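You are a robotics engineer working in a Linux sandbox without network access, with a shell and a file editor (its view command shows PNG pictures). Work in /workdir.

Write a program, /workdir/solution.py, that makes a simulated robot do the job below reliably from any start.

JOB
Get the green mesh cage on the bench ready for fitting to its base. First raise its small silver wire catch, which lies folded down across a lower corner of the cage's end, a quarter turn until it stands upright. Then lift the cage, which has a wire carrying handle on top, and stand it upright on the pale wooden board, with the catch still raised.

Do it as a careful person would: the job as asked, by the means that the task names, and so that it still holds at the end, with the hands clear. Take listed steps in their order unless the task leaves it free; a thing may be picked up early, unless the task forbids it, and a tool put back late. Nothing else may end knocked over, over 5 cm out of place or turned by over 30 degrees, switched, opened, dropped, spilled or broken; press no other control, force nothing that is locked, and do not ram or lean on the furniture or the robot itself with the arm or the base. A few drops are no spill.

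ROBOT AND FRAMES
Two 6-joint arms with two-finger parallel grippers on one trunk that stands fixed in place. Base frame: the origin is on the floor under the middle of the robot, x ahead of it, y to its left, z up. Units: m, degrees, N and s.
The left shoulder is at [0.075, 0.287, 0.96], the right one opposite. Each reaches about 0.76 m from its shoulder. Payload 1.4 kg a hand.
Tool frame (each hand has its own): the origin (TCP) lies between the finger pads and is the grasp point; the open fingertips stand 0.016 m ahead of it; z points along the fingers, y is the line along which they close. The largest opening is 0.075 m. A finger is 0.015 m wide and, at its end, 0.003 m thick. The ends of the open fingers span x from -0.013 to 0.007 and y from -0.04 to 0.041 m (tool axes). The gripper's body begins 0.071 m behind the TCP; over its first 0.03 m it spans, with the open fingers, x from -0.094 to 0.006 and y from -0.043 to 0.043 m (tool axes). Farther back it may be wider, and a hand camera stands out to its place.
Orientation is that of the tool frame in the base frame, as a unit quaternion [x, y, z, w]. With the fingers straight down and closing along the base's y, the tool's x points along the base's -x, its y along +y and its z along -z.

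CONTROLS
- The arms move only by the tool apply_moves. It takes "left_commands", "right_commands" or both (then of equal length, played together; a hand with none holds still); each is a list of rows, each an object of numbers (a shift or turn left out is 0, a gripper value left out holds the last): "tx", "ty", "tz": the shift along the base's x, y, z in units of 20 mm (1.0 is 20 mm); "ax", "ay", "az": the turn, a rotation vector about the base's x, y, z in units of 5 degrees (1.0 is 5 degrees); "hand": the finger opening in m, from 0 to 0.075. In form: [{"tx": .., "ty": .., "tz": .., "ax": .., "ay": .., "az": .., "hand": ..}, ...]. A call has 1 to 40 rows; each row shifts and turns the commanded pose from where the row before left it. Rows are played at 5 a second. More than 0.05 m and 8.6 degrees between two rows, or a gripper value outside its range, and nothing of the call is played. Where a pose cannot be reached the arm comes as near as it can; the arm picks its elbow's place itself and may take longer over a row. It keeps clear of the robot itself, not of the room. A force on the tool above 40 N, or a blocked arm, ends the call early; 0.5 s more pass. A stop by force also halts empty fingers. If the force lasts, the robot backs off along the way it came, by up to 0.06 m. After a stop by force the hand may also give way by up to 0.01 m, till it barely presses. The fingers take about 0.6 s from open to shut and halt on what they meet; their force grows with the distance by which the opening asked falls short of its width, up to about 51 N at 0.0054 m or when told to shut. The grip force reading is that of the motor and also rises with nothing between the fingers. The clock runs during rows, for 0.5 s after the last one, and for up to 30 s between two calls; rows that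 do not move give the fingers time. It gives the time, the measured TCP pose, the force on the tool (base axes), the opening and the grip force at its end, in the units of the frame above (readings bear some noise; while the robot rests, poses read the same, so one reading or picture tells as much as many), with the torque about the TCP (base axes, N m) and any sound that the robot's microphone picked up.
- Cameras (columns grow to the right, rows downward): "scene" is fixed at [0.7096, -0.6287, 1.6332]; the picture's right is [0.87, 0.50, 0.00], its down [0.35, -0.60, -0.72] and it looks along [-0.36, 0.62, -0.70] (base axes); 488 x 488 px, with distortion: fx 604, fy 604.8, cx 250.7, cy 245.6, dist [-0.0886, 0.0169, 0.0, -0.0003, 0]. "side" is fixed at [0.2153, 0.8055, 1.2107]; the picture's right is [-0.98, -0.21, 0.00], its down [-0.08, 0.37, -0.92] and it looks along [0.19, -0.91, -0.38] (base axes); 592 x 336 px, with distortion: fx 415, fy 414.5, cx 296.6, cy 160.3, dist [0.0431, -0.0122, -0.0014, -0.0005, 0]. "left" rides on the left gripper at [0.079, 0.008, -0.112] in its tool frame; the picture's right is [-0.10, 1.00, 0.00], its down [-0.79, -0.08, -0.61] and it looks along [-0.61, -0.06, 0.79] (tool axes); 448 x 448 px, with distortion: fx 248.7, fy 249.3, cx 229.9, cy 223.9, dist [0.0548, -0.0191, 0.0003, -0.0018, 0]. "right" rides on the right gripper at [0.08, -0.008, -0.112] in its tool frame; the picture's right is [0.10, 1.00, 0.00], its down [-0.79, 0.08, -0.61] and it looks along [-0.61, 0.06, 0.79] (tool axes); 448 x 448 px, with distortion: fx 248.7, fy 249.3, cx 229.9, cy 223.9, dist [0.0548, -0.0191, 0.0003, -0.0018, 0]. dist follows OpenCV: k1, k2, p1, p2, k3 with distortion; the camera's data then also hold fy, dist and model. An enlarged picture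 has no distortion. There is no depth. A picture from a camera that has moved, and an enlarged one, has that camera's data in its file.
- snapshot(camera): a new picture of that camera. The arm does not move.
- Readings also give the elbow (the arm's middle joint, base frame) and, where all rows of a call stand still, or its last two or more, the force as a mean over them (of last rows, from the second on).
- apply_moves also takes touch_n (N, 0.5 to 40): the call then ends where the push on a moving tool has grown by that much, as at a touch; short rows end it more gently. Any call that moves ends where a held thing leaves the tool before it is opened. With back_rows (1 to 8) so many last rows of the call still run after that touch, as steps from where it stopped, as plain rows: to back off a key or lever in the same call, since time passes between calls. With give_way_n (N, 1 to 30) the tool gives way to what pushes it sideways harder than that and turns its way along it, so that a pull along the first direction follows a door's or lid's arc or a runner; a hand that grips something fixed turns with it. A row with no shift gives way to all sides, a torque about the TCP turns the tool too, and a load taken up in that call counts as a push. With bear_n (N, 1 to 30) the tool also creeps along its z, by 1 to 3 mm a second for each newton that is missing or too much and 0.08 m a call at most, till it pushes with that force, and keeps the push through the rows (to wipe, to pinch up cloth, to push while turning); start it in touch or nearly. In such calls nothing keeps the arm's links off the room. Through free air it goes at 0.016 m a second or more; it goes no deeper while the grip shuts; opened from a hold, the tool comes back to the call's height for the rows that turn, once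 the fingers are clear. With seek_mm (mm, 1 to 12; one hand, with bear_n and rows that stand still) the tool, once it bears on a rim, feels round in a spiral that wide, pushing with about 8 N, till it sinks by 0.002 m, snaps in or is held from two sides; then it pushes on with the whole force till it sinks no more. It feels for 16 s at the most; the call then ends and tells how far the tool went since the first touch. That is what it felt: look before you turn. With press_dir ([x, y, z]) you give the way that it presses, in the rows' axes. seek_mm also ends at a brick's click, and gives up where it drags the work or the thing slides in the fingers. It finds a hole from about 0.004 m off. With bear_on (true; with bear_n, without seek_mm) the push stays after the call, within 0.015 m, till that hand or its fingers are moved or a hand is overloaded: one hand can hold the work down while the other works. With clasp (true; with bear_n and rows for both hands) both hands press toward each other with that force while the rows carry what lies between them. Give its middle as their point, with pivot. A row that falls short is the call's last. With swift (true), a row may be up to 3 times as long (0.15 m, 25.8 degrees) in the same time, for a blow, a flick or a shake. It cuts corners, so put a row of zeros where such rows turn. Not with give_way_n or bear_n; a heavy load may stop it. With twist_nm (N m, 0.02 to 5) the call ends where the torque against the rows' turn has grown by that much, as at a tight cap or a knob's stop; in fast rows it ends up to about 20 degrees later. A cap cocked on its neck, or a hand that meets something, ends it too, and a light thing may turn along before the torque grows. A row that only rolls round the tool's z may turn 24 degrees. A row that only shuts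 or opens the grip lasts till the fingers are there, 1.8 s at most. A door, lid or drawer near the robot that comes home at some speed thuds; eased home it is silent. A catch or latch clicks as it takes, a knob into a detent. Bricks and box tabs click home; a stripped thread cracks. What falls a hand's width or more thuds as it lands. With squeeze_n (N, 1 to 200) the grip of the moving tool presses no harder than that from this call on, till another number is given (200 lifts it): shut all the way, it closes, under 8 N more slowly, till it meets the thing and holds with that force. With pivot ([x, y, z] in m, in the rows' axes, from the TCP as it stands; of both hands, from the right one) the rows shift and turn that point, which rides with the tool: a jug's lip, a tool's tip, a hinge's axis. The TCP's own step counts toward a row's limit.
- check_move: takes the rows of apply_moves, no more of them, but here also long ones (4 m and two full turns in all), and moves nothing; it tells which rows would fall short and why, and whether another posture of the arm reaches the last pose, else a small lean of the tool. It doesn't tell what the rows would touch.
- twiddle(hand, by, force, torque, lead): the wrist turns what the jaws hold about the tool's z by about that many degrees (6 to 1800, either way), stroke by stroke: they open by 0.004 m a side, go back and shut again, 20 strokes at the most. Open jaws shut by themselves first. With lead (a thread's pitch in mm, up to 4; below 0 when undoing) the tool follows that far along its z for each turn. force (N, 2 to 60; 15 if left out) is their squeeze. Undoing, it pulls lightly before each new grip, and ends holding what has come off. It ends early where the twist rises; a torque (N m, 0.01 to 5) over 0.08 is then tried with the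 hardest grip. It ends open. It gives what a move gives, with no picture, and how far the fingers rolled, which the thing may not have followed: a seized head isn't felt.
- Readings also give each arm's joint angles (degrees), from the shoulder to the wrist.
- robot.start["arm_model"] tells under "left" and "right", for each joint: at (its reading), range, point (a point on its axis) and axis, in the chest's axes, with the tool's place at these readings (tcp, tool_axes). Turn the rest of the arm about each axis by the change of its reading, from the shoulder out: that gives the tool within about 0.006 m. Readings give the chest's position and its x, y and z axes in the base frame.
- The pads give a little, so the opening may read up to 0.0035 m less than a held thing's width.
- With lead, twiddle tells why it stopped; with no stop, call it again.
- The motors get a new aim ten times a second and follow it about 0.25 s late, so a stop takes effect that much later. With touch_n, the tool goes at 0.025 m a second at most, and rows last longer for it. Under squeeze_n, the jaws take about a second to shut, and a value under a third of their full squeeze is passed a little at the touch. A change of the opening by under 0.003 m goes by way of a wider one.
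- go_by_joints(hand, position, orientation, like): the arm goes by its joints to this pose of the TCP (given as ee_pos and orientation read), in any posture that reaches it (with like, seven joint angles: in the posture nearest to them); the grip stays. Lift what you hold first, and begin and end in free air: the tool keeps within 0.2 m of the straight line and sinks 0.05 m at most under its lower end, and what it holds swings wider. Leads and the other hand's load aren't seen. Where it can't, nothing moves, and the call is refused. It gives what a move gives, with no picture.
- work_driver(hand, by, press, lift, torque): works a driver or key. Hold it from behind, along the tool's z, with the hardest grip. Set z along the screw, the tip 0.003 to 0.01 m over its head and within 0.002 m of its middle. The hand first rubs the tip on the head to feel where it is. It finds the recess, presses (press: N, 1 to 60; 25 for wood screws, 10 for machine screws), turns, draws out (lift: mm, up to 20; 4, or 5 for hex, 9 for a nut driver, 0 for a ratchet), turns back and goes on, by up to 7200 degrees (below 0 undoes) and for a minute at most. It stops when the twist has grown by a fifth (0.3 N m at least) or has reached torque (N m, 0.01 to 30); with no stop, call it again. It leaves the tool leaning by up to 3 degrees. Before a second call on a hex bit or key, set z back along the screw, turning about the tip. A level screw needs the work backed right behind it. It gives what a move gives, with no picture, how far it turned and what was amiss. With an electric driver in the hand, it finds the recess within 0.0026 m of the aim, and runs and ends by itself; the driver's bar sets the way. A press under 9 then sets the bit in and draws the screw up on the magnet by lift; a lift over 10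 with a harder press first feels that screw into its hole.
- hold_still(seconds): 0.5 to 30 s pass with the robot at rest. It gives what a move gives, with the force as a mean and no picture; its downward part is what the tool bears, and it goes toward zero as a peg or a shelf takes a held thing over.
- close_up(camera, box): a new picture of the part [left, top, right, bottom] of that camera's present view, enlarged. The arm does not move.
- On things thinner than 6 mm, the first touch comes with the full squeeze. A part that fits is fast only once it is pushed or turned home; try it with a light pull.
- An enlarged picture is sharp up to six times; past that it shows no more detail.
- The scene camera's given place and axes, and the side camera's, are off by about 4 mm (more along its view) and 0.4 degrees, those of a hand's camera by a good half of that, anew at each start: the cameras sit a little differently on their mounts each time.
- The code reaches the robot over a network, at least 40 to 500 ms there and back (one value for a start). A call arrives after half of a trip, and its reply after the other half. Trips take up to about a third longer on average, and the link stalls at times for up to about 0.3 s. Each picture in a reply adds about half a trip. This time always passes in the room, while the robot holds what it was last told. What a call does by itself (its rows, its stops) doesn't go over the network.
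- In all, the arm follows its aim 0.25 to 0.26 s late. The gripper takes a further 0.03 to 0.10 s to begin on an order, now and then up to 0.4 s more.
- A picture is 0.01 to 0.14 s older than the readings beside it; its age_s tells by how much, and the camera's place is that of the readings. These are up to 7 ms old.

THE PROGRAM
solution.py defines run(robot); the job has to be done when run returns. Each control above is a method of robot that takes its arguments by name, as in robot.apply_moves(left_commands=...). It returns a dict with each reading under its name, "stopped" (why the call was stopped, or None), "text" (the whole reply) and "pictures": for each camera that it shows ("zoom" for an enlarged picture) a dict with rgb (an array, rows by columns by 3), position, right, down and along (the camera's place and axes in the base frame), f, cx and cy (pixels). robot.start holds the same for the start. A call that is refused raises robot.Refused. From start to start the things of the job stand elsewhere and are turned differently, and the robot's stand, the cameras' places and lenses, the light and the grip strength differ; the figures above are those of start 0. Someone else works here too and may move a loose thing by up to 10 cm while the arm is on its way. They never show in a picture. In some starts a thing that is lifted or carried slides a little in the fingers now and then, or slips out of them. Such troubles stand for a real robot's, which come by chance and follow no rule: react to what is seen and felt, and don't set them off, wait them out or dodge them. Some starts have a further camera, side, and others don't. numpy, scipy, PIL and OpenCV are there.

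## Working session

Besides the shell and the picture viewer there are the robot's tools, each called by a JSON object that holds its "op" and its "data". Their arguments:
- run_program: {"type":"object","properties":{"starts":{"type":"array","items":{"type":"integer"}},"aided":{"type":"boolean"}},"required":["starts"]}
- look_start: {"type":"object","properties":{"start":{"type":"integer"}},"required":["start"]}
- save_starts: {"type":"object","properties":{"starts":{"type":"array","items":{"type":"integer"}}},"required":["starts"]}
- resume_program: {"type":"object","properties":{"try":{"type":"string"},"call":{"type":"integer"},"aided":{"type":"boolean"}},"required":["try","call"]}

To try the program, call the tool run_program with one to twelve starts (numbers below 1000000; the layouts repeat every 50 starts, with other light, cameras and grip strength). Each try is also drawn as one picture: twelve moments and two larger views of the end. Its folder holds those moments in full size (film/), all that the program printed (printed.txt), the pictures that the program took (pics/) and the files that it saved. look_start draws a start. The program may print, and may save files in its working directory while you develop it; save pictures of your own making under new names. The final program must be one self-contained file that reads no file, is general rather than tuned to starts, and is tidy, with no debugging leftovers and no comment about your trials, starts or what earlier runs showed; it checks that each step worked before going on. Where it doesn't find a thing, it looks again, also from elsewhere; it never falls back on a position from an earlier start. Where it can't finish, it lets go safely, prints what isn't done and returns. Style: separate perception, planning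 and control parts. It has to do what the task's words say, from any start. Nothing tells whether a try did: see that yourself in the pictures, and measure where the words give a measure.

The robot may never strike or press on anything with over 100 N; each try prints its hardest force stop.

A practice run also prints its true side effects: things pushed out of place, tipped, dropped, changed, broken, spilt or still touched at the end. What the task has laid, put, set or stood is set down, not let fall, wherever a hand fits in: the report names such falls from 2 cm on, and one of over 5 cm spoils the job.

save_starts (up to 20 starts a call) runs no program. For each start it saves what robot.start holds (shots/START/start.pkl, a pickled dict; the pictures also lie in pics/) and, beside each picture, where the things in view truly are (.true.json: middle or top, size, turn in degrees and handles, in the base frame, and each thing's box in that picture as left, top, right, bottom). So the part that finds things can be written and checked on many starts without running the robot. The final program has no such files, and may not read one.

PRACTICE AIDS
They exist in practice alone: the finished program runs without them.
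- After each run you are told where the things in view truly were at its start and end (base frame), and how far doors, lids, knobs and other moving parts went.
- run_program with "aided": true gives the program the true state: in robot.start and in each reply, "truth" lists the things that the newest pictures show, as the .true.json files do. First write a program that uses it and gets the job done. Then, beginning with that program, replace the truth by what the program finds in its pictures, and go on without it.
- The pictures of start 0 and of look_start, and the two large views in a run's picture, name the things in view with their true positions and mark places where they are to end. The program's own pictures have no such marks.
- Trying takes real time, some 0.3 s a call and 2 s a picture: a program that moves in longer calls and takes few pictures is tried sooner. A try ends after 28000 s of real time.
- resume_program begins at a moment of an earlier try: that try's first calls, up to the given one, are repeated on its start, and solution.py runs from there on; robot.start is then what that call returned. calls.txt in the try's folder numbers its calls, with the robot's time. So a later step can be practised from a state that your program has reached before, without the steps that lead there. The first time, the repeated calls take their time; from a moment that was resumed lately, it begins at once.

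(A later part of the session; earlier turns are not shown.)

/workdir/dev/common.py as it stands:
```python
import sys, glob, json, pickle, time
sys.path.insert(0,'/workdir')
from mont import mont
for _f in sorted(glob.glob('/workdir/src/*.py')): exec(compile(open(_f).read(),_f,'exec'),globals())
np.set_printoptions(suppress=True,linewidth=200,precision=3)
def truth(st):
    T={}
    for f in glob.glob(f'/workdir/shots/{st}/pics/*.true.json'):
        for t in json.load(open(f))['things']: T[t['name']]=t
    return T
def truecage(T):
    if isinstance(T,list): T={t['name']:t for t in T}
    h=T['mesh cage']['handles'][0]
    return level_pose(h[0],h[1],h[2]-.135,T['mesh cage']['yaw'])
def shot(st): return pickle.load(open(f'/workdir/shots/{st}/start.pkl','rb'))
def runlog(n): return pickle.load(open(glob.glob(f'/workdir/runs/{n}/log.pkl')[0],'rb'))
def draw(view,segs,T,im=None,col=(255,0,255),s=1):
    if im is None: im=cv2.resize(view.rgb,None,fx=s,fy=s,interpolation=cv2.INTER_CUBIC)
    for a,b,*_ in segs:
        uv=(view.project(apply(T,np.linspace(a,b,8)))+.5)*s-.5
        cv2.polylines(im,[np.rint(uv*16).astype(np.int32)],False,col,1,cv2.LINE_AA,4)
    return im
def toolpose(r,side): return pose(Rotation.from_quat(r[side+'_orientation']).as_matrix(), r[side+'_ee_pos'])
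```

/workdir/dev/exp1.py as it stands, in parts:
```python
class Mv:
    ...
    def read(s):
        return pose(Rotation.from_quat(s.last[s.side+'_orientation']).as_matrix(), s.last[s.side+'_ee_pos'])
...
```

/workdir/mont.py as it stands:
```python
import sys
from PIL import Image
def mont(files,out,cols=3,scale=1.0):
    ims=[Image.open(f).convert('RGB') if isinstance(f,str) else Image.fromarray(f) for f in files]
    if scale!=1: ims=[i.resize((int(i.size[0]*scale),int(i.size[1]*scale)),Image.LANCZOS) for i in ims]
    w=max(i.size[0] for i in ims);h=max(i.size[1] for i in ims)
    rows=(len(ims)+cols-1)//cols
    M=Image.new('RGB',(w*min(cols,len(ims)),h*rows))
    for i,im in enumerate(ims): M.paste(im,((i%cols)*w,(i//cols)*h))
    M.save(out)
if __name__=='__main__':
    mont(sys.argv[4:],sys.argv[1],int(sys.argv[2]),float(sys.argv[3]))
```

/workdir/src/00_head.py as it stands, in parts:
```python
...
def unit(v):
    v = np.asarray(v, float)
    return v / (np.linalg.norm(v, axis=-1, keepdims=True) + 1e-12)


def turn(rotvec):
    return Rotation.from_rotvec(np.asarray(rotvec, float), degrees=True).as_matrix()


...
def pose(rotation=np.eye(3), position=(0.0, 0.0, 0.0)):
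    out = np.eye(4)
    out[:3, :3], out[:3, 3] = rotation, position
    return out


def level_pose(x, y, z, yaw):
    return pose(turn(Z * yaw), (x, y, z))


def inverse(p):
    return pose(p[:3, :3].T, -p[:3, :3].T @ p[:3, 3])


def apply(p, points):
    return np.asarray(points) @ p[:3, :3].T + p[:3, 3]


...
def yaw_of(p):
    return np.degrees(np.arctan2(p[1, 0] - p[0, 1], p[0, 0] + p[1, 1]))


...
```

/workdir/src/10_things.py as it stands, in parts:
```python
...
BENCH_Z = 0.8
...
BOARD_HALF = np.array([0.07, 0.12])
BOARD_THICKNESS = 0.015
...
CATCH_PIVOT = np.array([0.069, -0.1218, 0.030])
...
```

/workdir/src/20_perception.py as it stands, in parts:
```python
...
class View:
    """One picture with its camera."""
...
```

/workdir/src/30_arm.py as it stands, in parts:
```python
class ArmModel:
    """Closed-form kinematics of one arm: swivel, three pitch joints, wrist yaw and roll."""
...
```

View /workdir/start0/pics/000_scene.png

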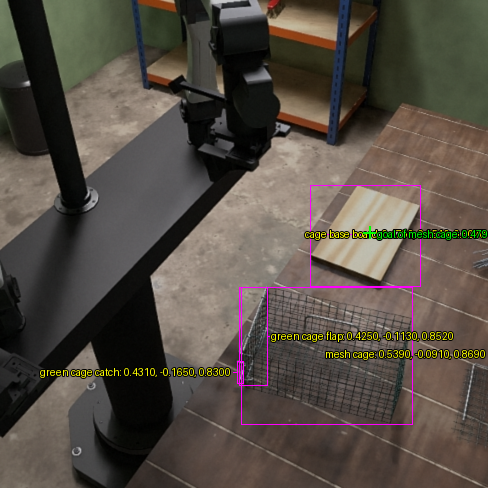

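```bash
cd /workdir; ls runs/009_start0 runs/009_start0/pics runs/009_start0/film; cat runs/009_start0/printed.txt | cut -c1-220; ls pics | tail -30; cat shots/0/pics/*scene.true.json | head -c 3000
```

```text
runs/009_start0:
calls.txt
film
film.png
log.pkl
pics
printed.txt
solution.py

runs/009_start0/film:
00_0s.png
01_7s.png
02_14s.png
03_14s.png
04_19s.png
05_24s.png
06_30s.png
07_35s.png
08_41s.png
09_41s.png
10_47s.png
11_47s.png

runs/009_start0/pics:
000_left.json
000_left.png
000_right.json
000_right.png
000_scene.json
000_scene.png
000_side.json
000_side.png
002_right.json
002_right.png
005_right.json
005_right.png
007_right.json
007_right.png
009_right.json
009_right.png
012_right.json
012_right.png
014_right.json
014_right.png
020_right.json
020_right.png
025_right.json
025_right.png
028_right.json
028_right.png
030_right.json
030_right.png
032_right.json
032_right.png
035_right.json
035_right.png
037_right.json
037_right.png
043_right.json
043_right.png
t 3.4 err [2.6 0.6 2.8] [ 0.1 -0.6 -0.2] F [-0.3, -2.4, 2.9] None []
   tip [  51.8 -166.3   15.8] [ 0.23 -0.02]
0 want [  42.  -143.4   23.5] 25 t 7.3 err [-0.4 -1.8  0.8] [-0.3  0.1  0. ] F [-1.4, -1.0, 1.1] None []
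   tip [  43.8 -144.5   24.7] [ 0.26 -0.02]
0 want [  42.  -133.4   23.5] 27 t 9.3 err [-0.9 -0.8  1.2] [-0.2 -0.2 -0. ] F [-2.6, -1.3, 0.9] None []
   tip [  41.3 -133.1   25.3] [ 0.27 -0.03]
0 want [  42.  -128.4   23.5] 28 t 11.0 err [-2.3 -0.8  0.1] [-0.3  0.2  0.3] F [-4.0, 0.4, 1.6] None []
   tip [  40.5 -131.3   22.7] [ 0.2  -0.03]
0 want [  42.  -128.4   23.5] 28 t 13.6 err [-2.5  0.7  0.7] [-0.3  0.2  0.2] F [-3.3, -1.1, 0.2] None []
   tip [  40.2 -129.1   24.1] [ 0.25 -0.1 ]
t 16.1 err [-2.3  0.6  0.8] [-0.3  0.2  0.2] F [-3.1, -1.8, -0.4] None []
      catch 0.0 flap 0.2 [[0.541, -0.086, 0.935]] -77.0 0 0.0013 31.3 []
t 17.4 err [ 2.4 -0.3 -0.1] [-0.8 -0.3  0.3] F [2.5, 2.0, -0.1] None []
      catch 8.4 flap 0.0 [[0.542, -0.086, 0.935]] -77.0 0 0.0013 31.6 []
t 18.6 err [ 1.4 -0.4  0.9] [-0.9  0.1 -0.1] F [0.6, 0.7, 3.6] None []
      catch 20.1 flap 0.0 [[0.542, -0.086, 0.935]] -77.0 0 0.0013 31.3 []
t 19.8 err [ 0.4 -0.5  1. ] [-0.7  0.2 -0.2] F [-0.7, 1.0, 3.4] None []
      catch 31.3 flap -0.0 [[0.542, -0.086, 0.935]] -78.0 0 0.0013 31.3 []
t 21.0 err [-0.4 -0.3  0.5] [-0.6  0.  -0.2] F [-0.1, 1.3, 4.5] None []
      catch 42.2 flap -0.0 [[0.543, -0.085, 0.935]] -78.0 0 0.0013 30.9 []
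t 22.5 err [-1.1 -0.3  0.4] [-0.4  0.3  0.1] F [-2.8, 0.7, 2.3] None []
      catch 42.2 flap -0.0 [[0.543, -0.085, 0.935]] -78.0 0 0.0203 0.0 []
t 24.1 err [-0.6  0.7 -2.3] [-0.2  1.1 -0. ] F [3.0, 1.6, -2.9] None []
      catch 42.2 flap -0.0 [[0.543, -0.085, 0.935]] -78.0 0 0.0203 0.2 []
t 26.4 err [-0.3 -1.1  0. ] [ 0.5  0.1 -0.4] F [-0.6, -2.9, 0.6] None []
   tip [  60.9 -169.8   43. ] [0.27 0.06]
42 want [  51.7 -143.4   42.2] 32 t 29.9 err [-0.8 -0.6  2.3] [ 0.  -0.3 -0.2] F [-3.0, -1.5, 1.3] None []
   tip [  50.6 -144.8   46.6] [0.29 0.03]
42 want [  51.7 -133.4   42.2] 34 t 31.9 err [-1.8 -1.4  0.2] [-0.2  0.3 -0.1] F [-2.9, -1.8, 0.7] None []
   tip [  52.3 -134.9   41.4] [0.27 0.02]
42 want [  51.7 -128.4   42.2] 35 t 33.6 err [ 0.3 -0.1  1.8] [ 0.3 -0.   0.1] F [-3.8, -1.8, 0.9] None []
   tip [  50.8 -126.7   43.5] [0.27 0.01]
42 want [  51.7 -128.4   42.2] 35 t 35.2 err [2.6 1.3 3.8] [ 0.4 -0.4 -0.1] F [-0.7, 0.4, 2.2] None []
   tip [  51.1 -125.3   44.4] [ 0.27 -0.01]
t 37.8 err [2.8 1.2 4. ] [ 0.4 -0.4 -0.1] F [-2.0, -1.5, 1.6] None []
      catch 39.0 flap -0.0 [[0.546, -0.085, 0.935]] -77.0 0 0.007 35.0 []
t 39.3 err [4.8 1.3 2.8] [-0.7 -0.5  0.3] F [2.6, 0.8, 2.8] None []
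      catch 50.7 flap -0.0 [[0.55, -0.085, 0.935]] -78.0 0 0.0068 33.6 []
t 40.7 err [6.4 1.2 5.6] [-0.3 -1.3 -0.1] F [2.8, 2.6, 1.5] None []
      catch 62.8 flap -0.0 [[0.552, -0.086, 0.935]] -78.0 0 0.0068 33.5 []
t 42.2 err [4.9 0.1 6.8] [-0.6 -1.1 -0.1] F [-3.7, 0.9, 4.0] None []
      catch 73.2 flap 0.0 [[0.55, -0.085, 0.935]] -78.0 0 0.0065 32.8 []
t 43.6 err [ 0.1 -0.2  0.9] [-0.7  0.   0.3] F [0.5, 1.3, 0.7] None []
      catch 32.1 flap -0.0 [[0.551, -0.102, 0.936]] -77.0 1 0.0018 7.9 []
t 45.1 err [0.  0.1 1. ] [-0.5  0.2  0.1] F [-0.6, 0.5, 1.4] None []
      catch 32.1 flap -0.0 [[0.552, -0.101, 0.935]] -77.0 0 0.0198 0.1 []
t 46.7 err [ 0.7 -0.4 -3.3] [-0.2  1.  -0.1] F [3.3, 1.6, -1.9] None []
      catch 32.1 flap -0.0 [[0.552, -0.101, 0.935]] -77.0 0 0.0198 0.0 []
a.png
m_scene0.png
m_scene1.png
m_side0.png
m_side1.png
{"time_s": 0.0, "things": [{"name": "green cage catch", "centre": [0.431, -0.165, 0.83], "moves": "turns", "axis": [0.97, 0.22, 0.0], "pivot": [0.437, -0.181, 0.83], "now": -0.0, "shut_open": [0.0, 90.0], "box": [237, 361, 243, 383]}, {"name": "mesh cage", "centre": [0.539, -0.091, 0.869], "size": [0.136, 0.235, 0.137], "yaw": -77.0, "tilt": 0, "foot_top_z": [0.8, 0.937], "handles": [[0.54, -0.087, 0.935]], "box": [241, 287, 412, 424]}, {"name": "cage base board", "centre": [0.479, 0.251, 0.807], "size": [0.24, 0.14, 0.015], "yaw": -89.0, "tilt": 0, "foot_top_z": [0.8, 0.815], "box": [310, 185, 420, 286]}, {"name": "green cage flap", "centre": [0.425, -0.113, 0.852], "handles": [[0.404, -0.118, 0.825]], "moves": "turns", "axis": [-0.22, 0.97, 0.0], "pivot": [0.426, -0.113, 0.902], "now": -0.0, "shut_open": [0.0, 230.0], "box": [239, 287, 267, 385]}]}
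```

```bash
cd /workdir; python3 mont.py pics/a.png 2 1.5 runs/009_start0/pics/002_right.png runs/009_start0/pics/012_right.png runs/009_start0/pics/025_right.png runs/009_start0/pics/037_right.png
```

```text
(no output)
```

View /workdir/pics/a.png

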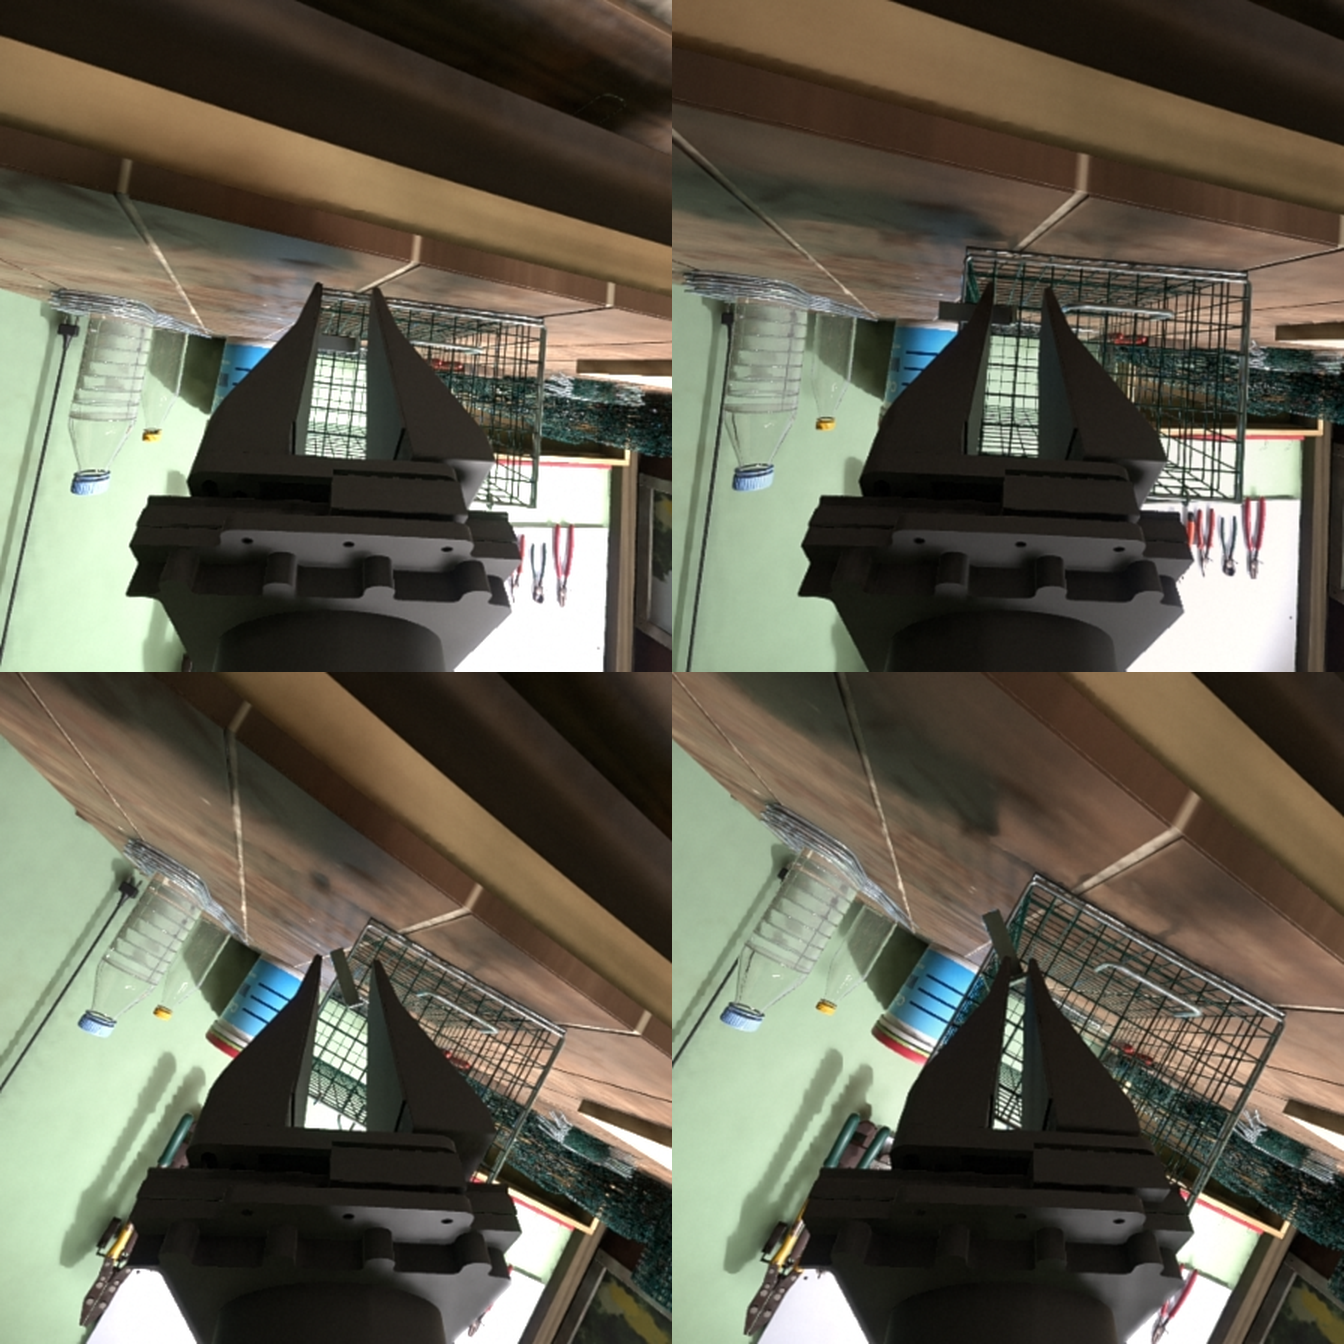

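```bash
cd /workdir
cat > dev/t.py <<'E'
exec(open('/workdir/dev/common.py').read())
s=shot(0)
for k,v in s['arm_model']['right'].items(): print(k,np.array(v).tolist())
m=ArmModel(s,'right'); print(vars(m))
for st in range(20):
    s=shot(st); T=truth(st); C=truecage(T); b=T['cage base board']
    print(st,C[:2,3],round(yaw_of(C)),b['centre'][:2],b['yaw'],'cam',np.array(s['pictures']['scene']['position']).round(2),round(s['pictures']['scene']['f']),s['pictures']['scene']['rgb'].shape[:2],'side' in s['pictures'],np.round(s['left_ee_pos'],2),np.round(s['right_ee_pos'],2),np.round(s['chest position'],2))
E
python3 dev/t.py
```

```text
at [-40.54, 4.37, 0.0, 91.95, 83.29, 90.32, -40.55]
range [[-148.0, 173.0], [-88.0, 118.0], [0.0, 0.0], [2.0, 175.0], [-88.0, 88.0], [2.0, 178.0], [-118.0, 118.0]]
point [[0.06, -0.3, -0.0409], [0.0752, -0.313, 0.0], [0.0752, -0.313, 0.0], [0.0905, -0.3261, 0.2632], [0.2806, -0.4887, 0.2959], [0.311, -0.5147, 0.2221], [0.281, -0.4893, 0.1866]]
axis [[0.0, 0.0, 1.0], [0.65, 0.7599, 0.0], [0.0, 0.0, 0.0], [0.65, 0.7599, 0.0], [0.65, 0.7599, 0.0], [-0.7599, 0.65, -0.0067], [0.0014, -0.0086, -1.0]]
slides [False, False, False, False, False, False, False]
tcp [0.2372, -0.4904, 0.0555]
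tool_axes [[-1.0, -0.0001, -0.0014], [-0.0001, 1.0, -0.0086], [0.0014, -0.0086, -1.0]]
{'limits': array([[-148.,  173.],
       [ -88.,  118.],
       [   2.,  175.],
       [ -88.,   88.],
       [   2.,  178.],
       [-118.,  118.]]), 'mirror': np.float64(1.0), 'base': array([ 0.06, -0.3 ,  0.96]), 'offset': np.float64(0.020000999975001262), 'upper': np.float64(0.26396958158090866), 'fore': np.float64(0.2522817076206676), 'bend': np.float64(-13.767461223057282), 'link': np.float64(0.07406186543628107), 'wrist_in_tool': array([-0.044,  0.   , -0.166])}
0 [ 0.54  -0.087] -77 [0.479, 0.251] -89.0 cam [ 0.71 -0.63  1.63] 604 (488, 488) True [0.26 0.08 1.02] [ 0.24 -0.49  1.02] [-0.   -0.    0.96]
1 [ 0.412 -0.121] -9 [0.426, 0.234] -107.0 cam [ 0.86 -0.24  1.54] 519 (488, 488) True [0.31 0.3  1.02] [ 0.3  -0.25  1.02] [-0.   -0.    0.96]
2 [ 0.387 -0.046] 3 [0.461, 0.305] 91.0 cam [ 0.91 -0.2   1.42] 477 (488, 488) True [0.25 0.1  1.02] [ 0.31 -0.13  1.02] [-0.   -0.    0.96]
3 [ 0.461 -0.111] 77 [0.357, 0.183] -81.0 cam [ 0.85 -0.79  1.87] 604 (488, 488) True [0.25 0.11 1.02] [ 0.25 -0.47  1.01] [ 0.   -0.    0.96]
4 [ 0.384 -0.169] 177 [0.429, 0.096] -92.0 cam [0.61 0.52 1.38] 599 (488, 488) True [0.26 0.06 1.02] [ 0.3  -0.15  1.02] [0.   0.   0.96]
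5 [ 0.525 -0.073] -78 [0.449, 0.146] -168.0 cam [ 0.49 -0.88  1.4 ] 604 (488, 488) True [0.26 0.07 1.02] [ 0.23 -0.49  1.01] [ 0.   -0.    0.96]
6 [0.475 0.003] -67 [0.438, 0.248] -82.0 cam [ 0.85 -0.67  1.41] 468 (488, 488) True [0.25 0.11 1.02] [ 0.26 -0.46  1.01] [0.   0.   0.96]
7 [ 0.512 -0.096] 93 [0.522, 0.125] 7.0 cam [0.51 0.63 1.36] 562 (488, 488) True [0.26 0.08 1.02] [ 0.29 -0.17  1.02] [ 0.   -0.    0.96]
8 [ 0.441 -0.034] -89 [0.363, 0.195] 85.0 cam [ 0.36 -0.52  1.43] 453 (488, 488) True [0.26 0.07 1.02] [ 0.25 -0.1   1.02] [ 0.   -0.    0.96]
9 [ 0.531 -0.11 ] -74 [0.411, 0.155] -120.0 cam [ 0.7  -0.51  1.53] 481 (488, 488) True [0.27 0.05 1.02] [ 0.31 -0.28  1.02] [-0.   -0.    0.96]
10 [ 0.381 -0.1  ] -1 [0.449, 0.156] 92.0 cam [0.81 0.09 1.57] 497 (488, 488) True [0.31 0.3  1.02] [ 0.3  -0.25  1.02] [0.   0.   0.96]
11 [ 0.461 -0.006] -70 [0.426, 0.318] 107.0 cam [ 0.51 -0.45  1.51] 502 (488, 488) True [0.26 0.09 1.02] [ 0.26 -0.09  1.02] [-0.    0.    0.96]
12 [ 0.536 -0.087] 27 [0.48, 0.14] 0.0 cam [ 0.57 -0.42  1.6 ] 524 (488, 488) True [0.27 0.05 1.02] [ 0.28 -0.19  1.02] [0.   0.   0.96]
13 [ 0.474 -0.142] -132 [0.535, 0.102] 7.0 cam [0.89 0.75 1.61] 604 (488, 488) True [0.26 0.07 1.02] [ 0.29 -0.16  1.02] [-0.    0.    0.96]
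14 [ 0.434 -0.143] -106 [0.537, 0.157] -175.0 cam [ 0.65 -0.88  1.67] 604 (488, 488) True [0.27 0.06 1.02] [ 0.32 -0.23  1.02] [-0.    0.    0.96]
15 [ 0.482 -0.203] 5 [0.431, 0.213] -86.0 cam [ 0.44 -0.8   1.57] 558 (488, 488) True [0.31 0.3  1.02] [ 0.19 -0.52  1.02] [ 0.   -0.    0.96]
16 [ 0.509 -0.17 ] -155 [0.542, 0.101] -167.0 cam [0.48 0.53 1.48] 532 (488, 488) True [0.27 0.05 1.02] [ 0.32 -0.22  1.02] [0.   0.   0.96]
17 [ 0.526 -0.089] -56 [0.524, 0.147] -180.0 cam [ 0.8  -0.66  1.59] 604 (488, 488) True [0.26 0.07 1.02] [ 0.22 -0.5   1.02] [-0.   -0.    0.96]
18 [ 0.489 -0.065] -118 [0.57, 0.169] 171.0 cam [0.81 0.9  1.62] 604 (488, 488) True [0.26 0.08 1.02] [ 0.3  -0.15  1.02] [-0.   -0.    0.96]
19 [ 0.423 -0.178] -91 [0.425, 0.138] -164.0 cam [ 0.84 -0.75  1.66] 604 (488, 488) True [0.31 0.3  1.02] [ 0.33 -0.29  1.02] [-0.   -0.    0.96]
```

View /workdir/runs/009_start0/film.png

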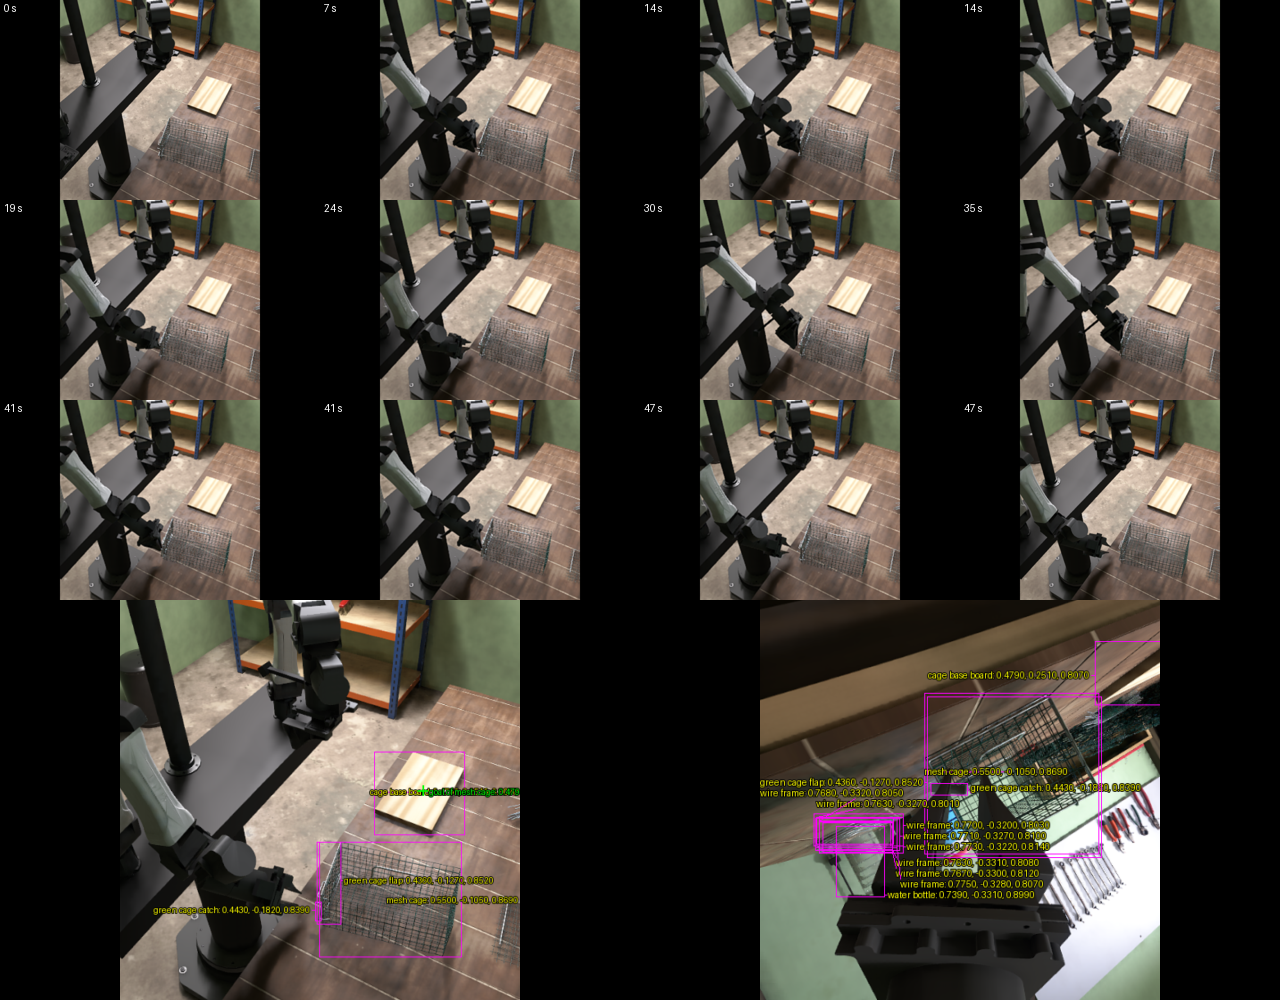

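```bash
cd /workdir; cat > dev/t.py <<'E'
exec(open('/workdir/dev/common.py').read())
def box(lo,hi):
    c=list(itertools.product(*zip(lo,hi)))
    return [(a,b) for a in c for b in c if a<b and sum(x!=y for x,y in zip(a,b))==1]
ims=[]
for st,cam in [(0,'scene'),(0,'side'),(8,'scene'),(4,'scene'),(10,'scene'),(5,'side')]:
    v=View(shot(st)['pictures'][cam]); v.rgb=(255*(v.rgb/255.)**.6).astype(np.uint8)
    im=draw(v,box((-.08,-.4,.87),(.14,.4,.893)),np.eye(4),s=1)
    o=np.zeros((490,600,3),np.uint8); o[:im.shape[0],:im.shape[1]]=im[:490,:600]; ims.append(o)
mont(ims,'pics/a.png',3)
E
python3 dev/t.py
```

```text
(no output)
```

View /workdir/pics/a.png

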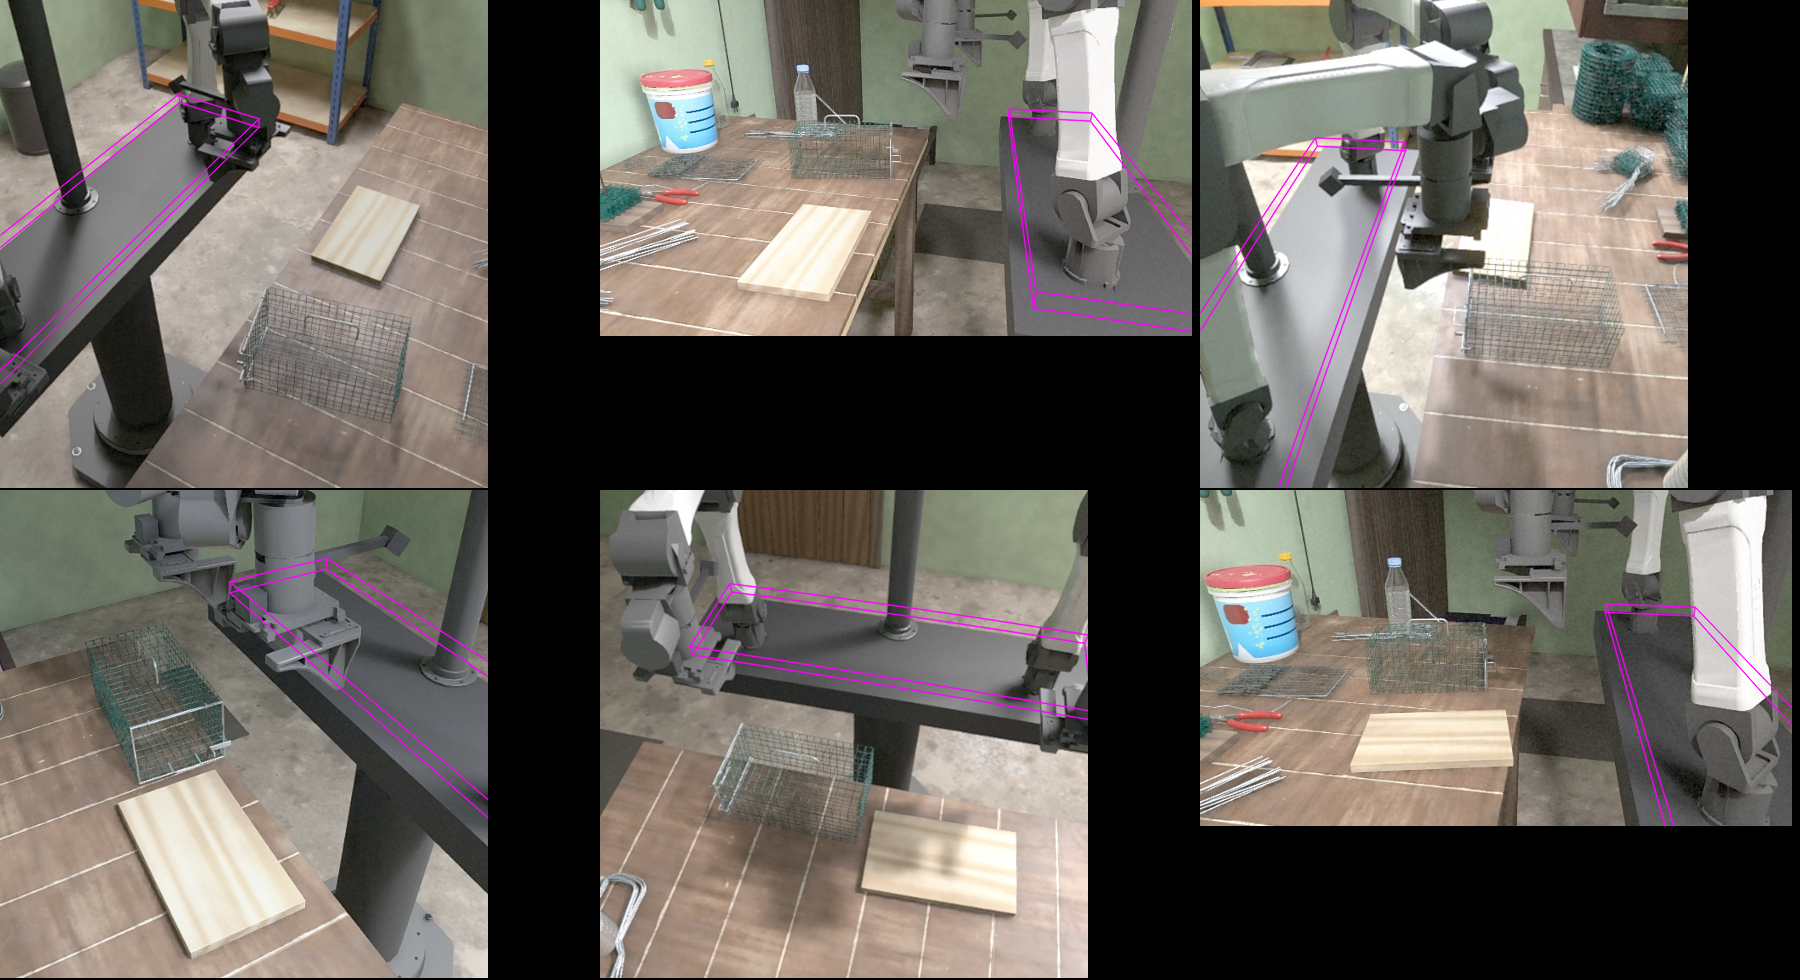

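```bash
cd /workdir; cp src/30_arm.py dev/arm_scalar.py; cat > src/30_arm.py <<'E'
# ======================================================================================
# Planning
# ======================================================================================

def dot(a, b):
    return (a * b).sum(-1)


class ArmModel:
    """Closed-form kinematics of one arm: swivel, three pitch joints, wrist yaw and roll."""

    def __init__(self, start, side):
        model = start["arm_model"][side]
        joints = [0, 1, 3, 4, 5, 6]
        chest = np.array(start["chest position"], float)
        point = np.array(model["point"])[joints] + chest
        axis = np.array(model["axis"])[joints]
        at = np.array(model["at"])[joints]
        self.side = side
        self.limits = np.array(model["range"])[joints]
        self.mirror = np.sign(axis[0, 2])
        self.base = np.array([point[0, 0], point[0, 1], point[1, 2]])
        self.offset = np.linalg.norm(point[1] - self.base)
        self.upper = np.linalg.norm(point[2] - point[1])
        self.fore = np.linalg.norm(point[3] - point[2])
        outward = unit(point[1] - self.base)
        forearm = point[3] - point[2]
        self.bend = np.degrees(np.arctan2(forearm @ outward, forearm[2])) - at[1] - at[2]
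        wrist = point[5] + axis[5] * ((point[4] - point[5]) @ axis[5])
        self.link = np.linalg.norm(wrist - point[3])
        tool = Rotation.from_quat(start[side + "_orientation"]).as_matrix()
        self.wrist_in_tool = tool.T @ (wrist - chest - np.array(model["tcp"]))

    def solve(self, tools):
        """For tool poses: joint angles, the chain (shoulder, elbow, pitch joint, wrist) and slack.

        The slack is what is left to the nearest joint limit or to the stretched arm, in degrees."""
        wrist = tools[..., :3, :3] @ self.wrist_in_tool + tools[..., :3, 3]
        outward = unit((wrist - self.base) * [1, 1, 0])
        across = np.cross(Z, outward)
        ahead = tools[..., :3, 2]
        link = unit(ahead - across * dot(ahead, across)[..., None])
        shoulder = self.base + self.offset * outward
        pitch_joint = wrist - self.link * link
        span = pitch_joint - shoulder
        cosine = np.clip((dot(span, span) - self.upper ** 2 - self.fore ** 2)
                         / (2 * self.upper * self.fore), -1, 1)
        fold = np.arccos(cosine)
        lean = (np.arctan2(dot(span, outward), span[..., 2])
                - np.arctan2(self.fore * np.sin(fold), self.upper + self.fore * cosine))
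        under = np.cross(across, link)
        swivel, lean_deg, fold_deg, pitch, yaw, roll = np.degrees([
            np.arctan2(outward[..., 1], outward[..., 0]), lean, fold,
            np.arctan2(dot(link, outward), link[..., 2]) % (2 * np.pi), np.arcsin(dot(ahead, across)),
            np.arctan2(-dot(under, tools[..., :3, 1]), dot(under, tools[..., :3, 0]))])
        elbow_angle = fold_deg - self.bend
        angles = np.stack([self.mirror * swivel, lean_deg, elbow_angle, pitch - lean_deg - elbow_angle,
                           90 - self.mirror * yaw, self.mirror * roll], -1)
        elbow = shoulder + self.upper * (np.sin(lean)[..., None] * outward + np.cos(lean)[..., None] * Z)
        slack = np.minimum(np.minimum(angles - self.limits[:, 0], self.limits[:, 1] - angles).min(-1),
                           500 * (self.upper + self.fore - np.linalg.norm(span, axis=-1)) - 2)
        return angles, np.stack([shoulder, elbow, pitch_joint, wrist], -2), slack

    def slack(self, tools):
        return self.solve(tools)[2]


E
cat > src/35_room.py <<'E'
def hand_spheres(opening):
    """Spheres (x, y, z, radius) that cover the gripper and its camera, in the tool frame."""
    spheres = []
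    for z, low, thick in ((0.016, -0.005, 0.002), (0.008, -0.012, 0.0035), (0.0, -0.019, 0.005),
                          (-0.009, -0.027, 0.0065), (-0.022, -0.041, 0.012), (-0.035, -0.055, 0.018),
                          (-0.044, -0.075, 0.022), (-0.052, -0.094, 0.024)):
        spheres += [(x, way * (opening / 2 + thick), z, 0) for way in (-1, 1)
                    for x in np.linspace(low, 0.0065, 2 if z > 0 else 4)]
    spheres += [(x, y, z, 0) for x in (-0.094, -0.06, -0.027, 0.0065) for y in (-0.046, 0, 0.046)
                for z in (-0.062, -0.09)]
    spheres += [(-0.044, 0, z, 0.032) for z in (-0.11, -0.14, -0.17)]
    spheres += [(0.089, 0, -0.122, 0.02), (0.055, 0, -0.122, 0.012), (0.025, 0, -0.122, 0.012)]
    return np.array(spheres)


class Box:
    def __init__(self, frame, low, high):
        self.into = inverse(frame @ pose(position=np.add(low, high) / 2))
        self.half = np.subtract(high, low) / 2

    def distance(self, points):
        beyond = np.abs(apply(self.into, points)) - self.half
        return np.linalg.norm(np.maximum(beyond, 0), axis=-1) + np.minimum(beyond.max(-1), 0)


BENCH = Box(pose(), (-1, -2, 0), (2, 2, BENCH_Z))
STAND = [Box(pose(), (-0.1, -0.43, 0.8), (0.165, 0.43, 0.9)), Box(pose(), (-0.08, -0.04, 0.8), (0.0, 0.04, 2))]


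def cage_boxes(cage):
    return [Box(cage, (-0.065, -0.119, 0), (0.065, 0.115, 0.1035)),
            Box(cage, (-0.021, -0.14, 0.024), (0.021, -0.118, 0.027)),
            Box(cage, (-0.002, -0.041, 0.1), (0.002, 0.041, 0.136))]


def board_box(board):
    return Box(board, (*-BOARD_HALF, -BOARD_THICKNESS), (*BOARD_HALF, 0))


def hand_room(tools, boxes, opening):
    """The room to spare between the hand and the boxes; parts far from the fingertips need more."""
    spheres = hand_spheres(opening)
    points = spheres[:, :3] @ np.swapaxes(tools[..., :3, :3], -1, -2) + tools[..., None, :3, 3]
    needed = spheres[:, 3] + 0.003 + 0.04 * np.linalg.norm(spheres[:, :3], axis=1)
    return (np.min([box.distance(points) for box in boxes], 0) - needed).min(-1)


def arm_room(chains, boxes):
    """The room to spare between forearm and wrist and the boxes."""
    shares = np.array([(0, 0.5, 0.5, 0), (0, 0.25, 0.75, 0), (0, 0, 1, 0), (0, 0, 0, 1)])
    return np.min([box.distance(shares @ chains) for box in boxes], 0).min(-1) - 0.065


E
cat > dev/t_plan.py <<'E'
exec(open('/workdir/dev/common.py').read())
def pinch_pose(theta,lean,pitch,back=0.):
    # pitch: 0 = along +y with camera up ... ; lean 0: tool y along -x (camera up); lean 180 & negative pitch: camera below
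    R=turn(Y*lean)@turn(-X*pitch)@np.column_stack([Z,X,Y])
    p=CATCH_PIVOT+turn(Y*theta)@[-.027,0,0]-R@[0,0,.0095]
    p[1]=-.125-back-max((R@[x,0,.016])[1] for x in (-.005,.0065))
    return pose(R,p)
th=np.arange(0,91,5)
fam=[(off,cam,ph) for off in (0,-105,-90,-75) for cam in (0,180) for ph in range(0,91,10)]
P=np.array([[[pinch_pose(t,t+off+cam,ph if cam==0 else -ph,b) for b in (0,.03)] for t in th] for off,cam,ph in fam])
fixed=hand_room(P,cage_boxes(pose())+[Box(pose(),(-1,-1,-1),(1,1,0))],.02).min(-1)
def trueboard(T):
    b=T['cage base board']; return level_pose(*b['centre'][:2],.815,b['yaw']-90)
if __name__=='__main__':
  for f,x in zip(fam,fixed): print(f,''.join('#' if a>0 else '.' for a in x))
  s=shot(0); M=[ArmModel(s,k) for k in ('left','right')]
  for st in range(20):
    T=truth(st); C=truecage(T); B=trueboard(T)
    print('start',st,C[:2,3],round(yaw_of(C)))
    W=C@P; room=hand_room(W,STAND+[board_box(B)],.02).min(-1)
    for m in M:
        a,ch,sl=m.solve(W)
        ok=(fixed>0)&(room>0)&(sl.min(-1)>8)&(arm_room(ch,STAND+[BENCH]+cage_boxes(C)).min(-1)>0)
        print('   ',m.side[0],'  '.join(f'{off}:'+''.join({0:'.',1:'u',2:'b',3:'#'}[int(u)+2*int(b)] for u,b in zip(*ok.reshape(4,2,10,-1)[i].any(1))) for i,off in enumerate((0,-105,-90,-75))))
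E
time python3 dev/t_plan.py
```

```text
(0, 0, 0) ..................#
(0, 0, 10) ..................#
(0, 0, 20) ..................#
(0, 0, 30) ..................#
(0, 0, 40) .................##
(0, 0, 50) ###################
(0, 0, 60) ###################
(0, 0, 70) ###################
(0, 0, 80) ###################
(0, 0, 90) .##################
(0, 180, 0) ...............####
(0, 180, 10) ..............#####
(0, 180, 20) ...........########
(0, 180, 30) .....##############
(0, 180, 40) ###################
(0, 180, 50) .........##########
(0, 180, 60) ..............#####
(0, 180, 70) .................##
(0, 180, 80) .................##
(0, 180, 90) ..................#
(-105, 0, 0) ...................
(-105, 0, 10) ...................
(-105, 0, 20) ...................
(-105, 0, 30) ...................
(-105, 0, 40) ...............####
(-105, 0, 50) ..........#########
(-105, 0, 60) ........###########
(-105, 0, 70) .......#..#########
(-105, 0, 80) ..........#########
(-105, 0, 90) .................##
(-105, 180, 0) ...................
(-105, 180, 10) ...................
(-105, 180, 20) .......###.........
(-105, 180, 30) ......#############
(-105, 180, 40) .............######
(-105, 180, 50) ...................
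(-105, 180, 60) ...................
(-105, 180, 70) ...................
(-105, 180, 80) ...................
(-105, 180, 90) ...................
(-90, 0, 0) ...................
(-90, 0, 10) ...................
(-90, 0, 20) ...................
(-90, 0, 30) ...................
(-90, 0, 40) .............######
(-90, 0, 50) ........###########
(-90, 0, 60) ......#############
(-90, 0, 70) .....#.############
(-90, 0, 80) ........###########
(-90, 0, 90) ..............#####
(-90, 180, 0) ...................
(-90, 180, 10) ...................
(-90, 180, 20) ...................
(-90, 180, 30) ....###############
(-90, 180, 40) ..........#########
(-90, 180, 50) ...................
(-90, 180, 60) ...................
(-90, 180, 70) ...................
(-90, 180, 80) ...................
(-90, 180, 90) ...................
(-75, 0, 0) ...................
(-75, 0, 10) ...................
(-75, 0, 20) ...................
(-75, 0, 30) ...................
(-75, 0, 40) ...........########
(-75, 0, 50) .......############
(-75, 0, 60) ....###############
(-75, 0, 70) ....###############
(-75, 0, 80) .....##############
(-75, 0, 90) ............#######
(-75, 180, 0) ...................
(-75, 180, 10) ...................
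(-75, 180, 20) ...................
(-75, 180, 30) ...################
(-75, 180, 40) ........###########
(-75, 180, 50) ................###
(-75, 180, 60) ...................
(-75, 180, 70) ...................
(-75, 180, 80) ...................
(-75, 180, 90) ...................
start 0 [ 0.54  -0.087] -77
    l 0:...................  -105:.........u#########  -90:.....uu#########b..  -75:....##########.....
    r 0:bbbbbbbbbbbbbbbbb..  -105:..........bbbbbbbbb  -90:.......bbbbbbbbbbbb  -75:.....bbbbbbbbbbbbbb
start 1 [ 0.412 -0.121] -9
    l 0:...................  -105:...................  -90:...................  -75:...................
    r 0:#####..............  -105:.......b#uuuu######  -90:....bbuuuu#########  -75:....uuuu###########
start 2 [ 0.387 -0.046] 3
    l 0:...................  -105:...................  -90:...................  -75:...................
    r 0:####u..............  -105:.......b###########  -90:....b##############  -75:...b##############u
start 3 [ 0.461 -0.111] 77
    l 0:...................  -105:...................  -90:...................  -75:...................
    r 0:...................  -105:...................  -90:...................  -75:...................
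start 4 [ 0.384 -0.169] 177
    l 0:bbbbbbbbbbbb.......  -105:.........bbbbbbbbbb  -90:........bbbbbbbbbbb  -75:........bbbbbbbbbbb
    r 0:uuuuuuuuuuuu.......  -105:..................u  -90:...............uuuu  -75:.............uuuuuu
start 5 [ 0.525 -0.073] -78
    l 0:#..................  -105:..........#########  -90:.......u##########.  -75:....u##########....
    r 0:bbbbbbbbbbbbbbbbb..  -105:..........bbbbbbbbb  -90:........bbbbbbbbbbb  -75:.....bbbbbbbbbbbbbb
start 6 [0.475 0.003] -67
    l 0:##.................  -105:..........uuu######  -90:........uu########.  -75:.....uuu########...
    r 0:bbbbbbbbbbbbbbbbb..  -105:.............bbbbbb  -90:..........bbbbbbbbb  -75:........bbbbbbbbbbb
start 7 [ 0.512 -0.096] 93
    l 0:...................  -105:...................  -90:...................  -75:...................
    r 0:...................  -105:...................  -90:...................  -75:...................
start 8 [ 0.441 -0.034] -89
    l 0:...................  -105:...................  -90:...................  -75:...................
    r 0:...................  -105:...................  -90:...................  -75:...................
start 9 [ 0.531 -0.11 ] -74
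    l 0:...................  -105:.........u#######..  -90:.....u.#######b....  -75:....########.......
    r 0:bbbbbbbbbbbbbbbbb..  -105:...........bbbbbbbb  -90:........bbbbbbbbbbb  -75:......bbbbbbbbbbbbb
start 10 [ 0.381 -0.1  ] -1
    l 0:...................  -105:...................  -90:...................  -75:...................
    r 0:####u..............  -105:........uuuuu######  -90:.....uuuuu#########  -75:....uuuu##########u
start 11 [ 0.461 -0.006] -70
    l 0:uuu................  -105:...........uuuuuuuu  -90:........uuuuuuuuuuu  -75:.....uuuuuuuuuuu...
    r 0:...........bbbbbbb.  -105:...................  -90:...................  -75:...................
start 12 [ 0.536 -0.087] 27
    l 0:...................  -105:...................  -90:...................  -75:...................
    r 0:...................  -105:.......uuuuuuu.....  -90:.....uuuuuu........  -75:....uuuu...........
start 13 [ 0.474 -0.142] -132
    l 0:bbbbbbbb...........  -105:........bbb..bbbbb.  -90:.....bbbbbbbbbbbb..  -75:...bbbbbbbbbbbb....
    r 0:#####uuuuuu........  -105:.................uu  -90:..............u##uu  -75:...........u###uuuu
start 14 [ 0.434 -0.143] -106
    l 0:...................  -105:...................  -90:...................  -75:...................
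    r 0:...................  -105:...................  -90:...................  -75:...................
start 15 [ 0.482 -0.203] 5
    l 0:...................  -105:...................  -90:...................  -75:...................
    r 0:...................  -105:.......uuuuuuuuuuuu  -90:.....uuuuuuuuuuuu..  -75:....uuuuuuuuuuu....
start 16 [ 0.509 -0.17 ] -155
    l 0:bbbbbbbbbbbbb......  -105:.......bbbbbbbbbbbb  -90:......bbbbbbbbbbbbb  -75:....bbbbbbbbbbbbbbb
    r 0:uuuuuuuuuuuuuuu....  -105:...................  -90:................uuu  -75:.............uuuuuu
start 17 [ 0.526 -0.089] -56
    l 0:...................  -105:.......u#uuuuu.....  -90:.....#uuuuuu.......  -75:....uuuuu..........
    r 0:bbbbbbbbbbbbbbbb...  -105:............bbbbbbb  -90:.........bbbbbbbbbb  -75:......bbbbbbbbbbbbb
start 18 [ 0.489 -0.065] -118
    l 0:...................  -105:...................  -90:...................  -75:...................
    r 0:uuuuuuuuuuuu.......  -105:................uuu  -90:.............uuuuuu  -75:..........uuuuuuuuu
start 19 [ 0.423 -0.178] -91
    l 0:...................  -105:...................  -90:...................  -75:...................
    r 0:...................  -105:...................  -90:...................  -75:...................
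real	0m8.014s
user	0m4.416s
sys	0m0.395s
```

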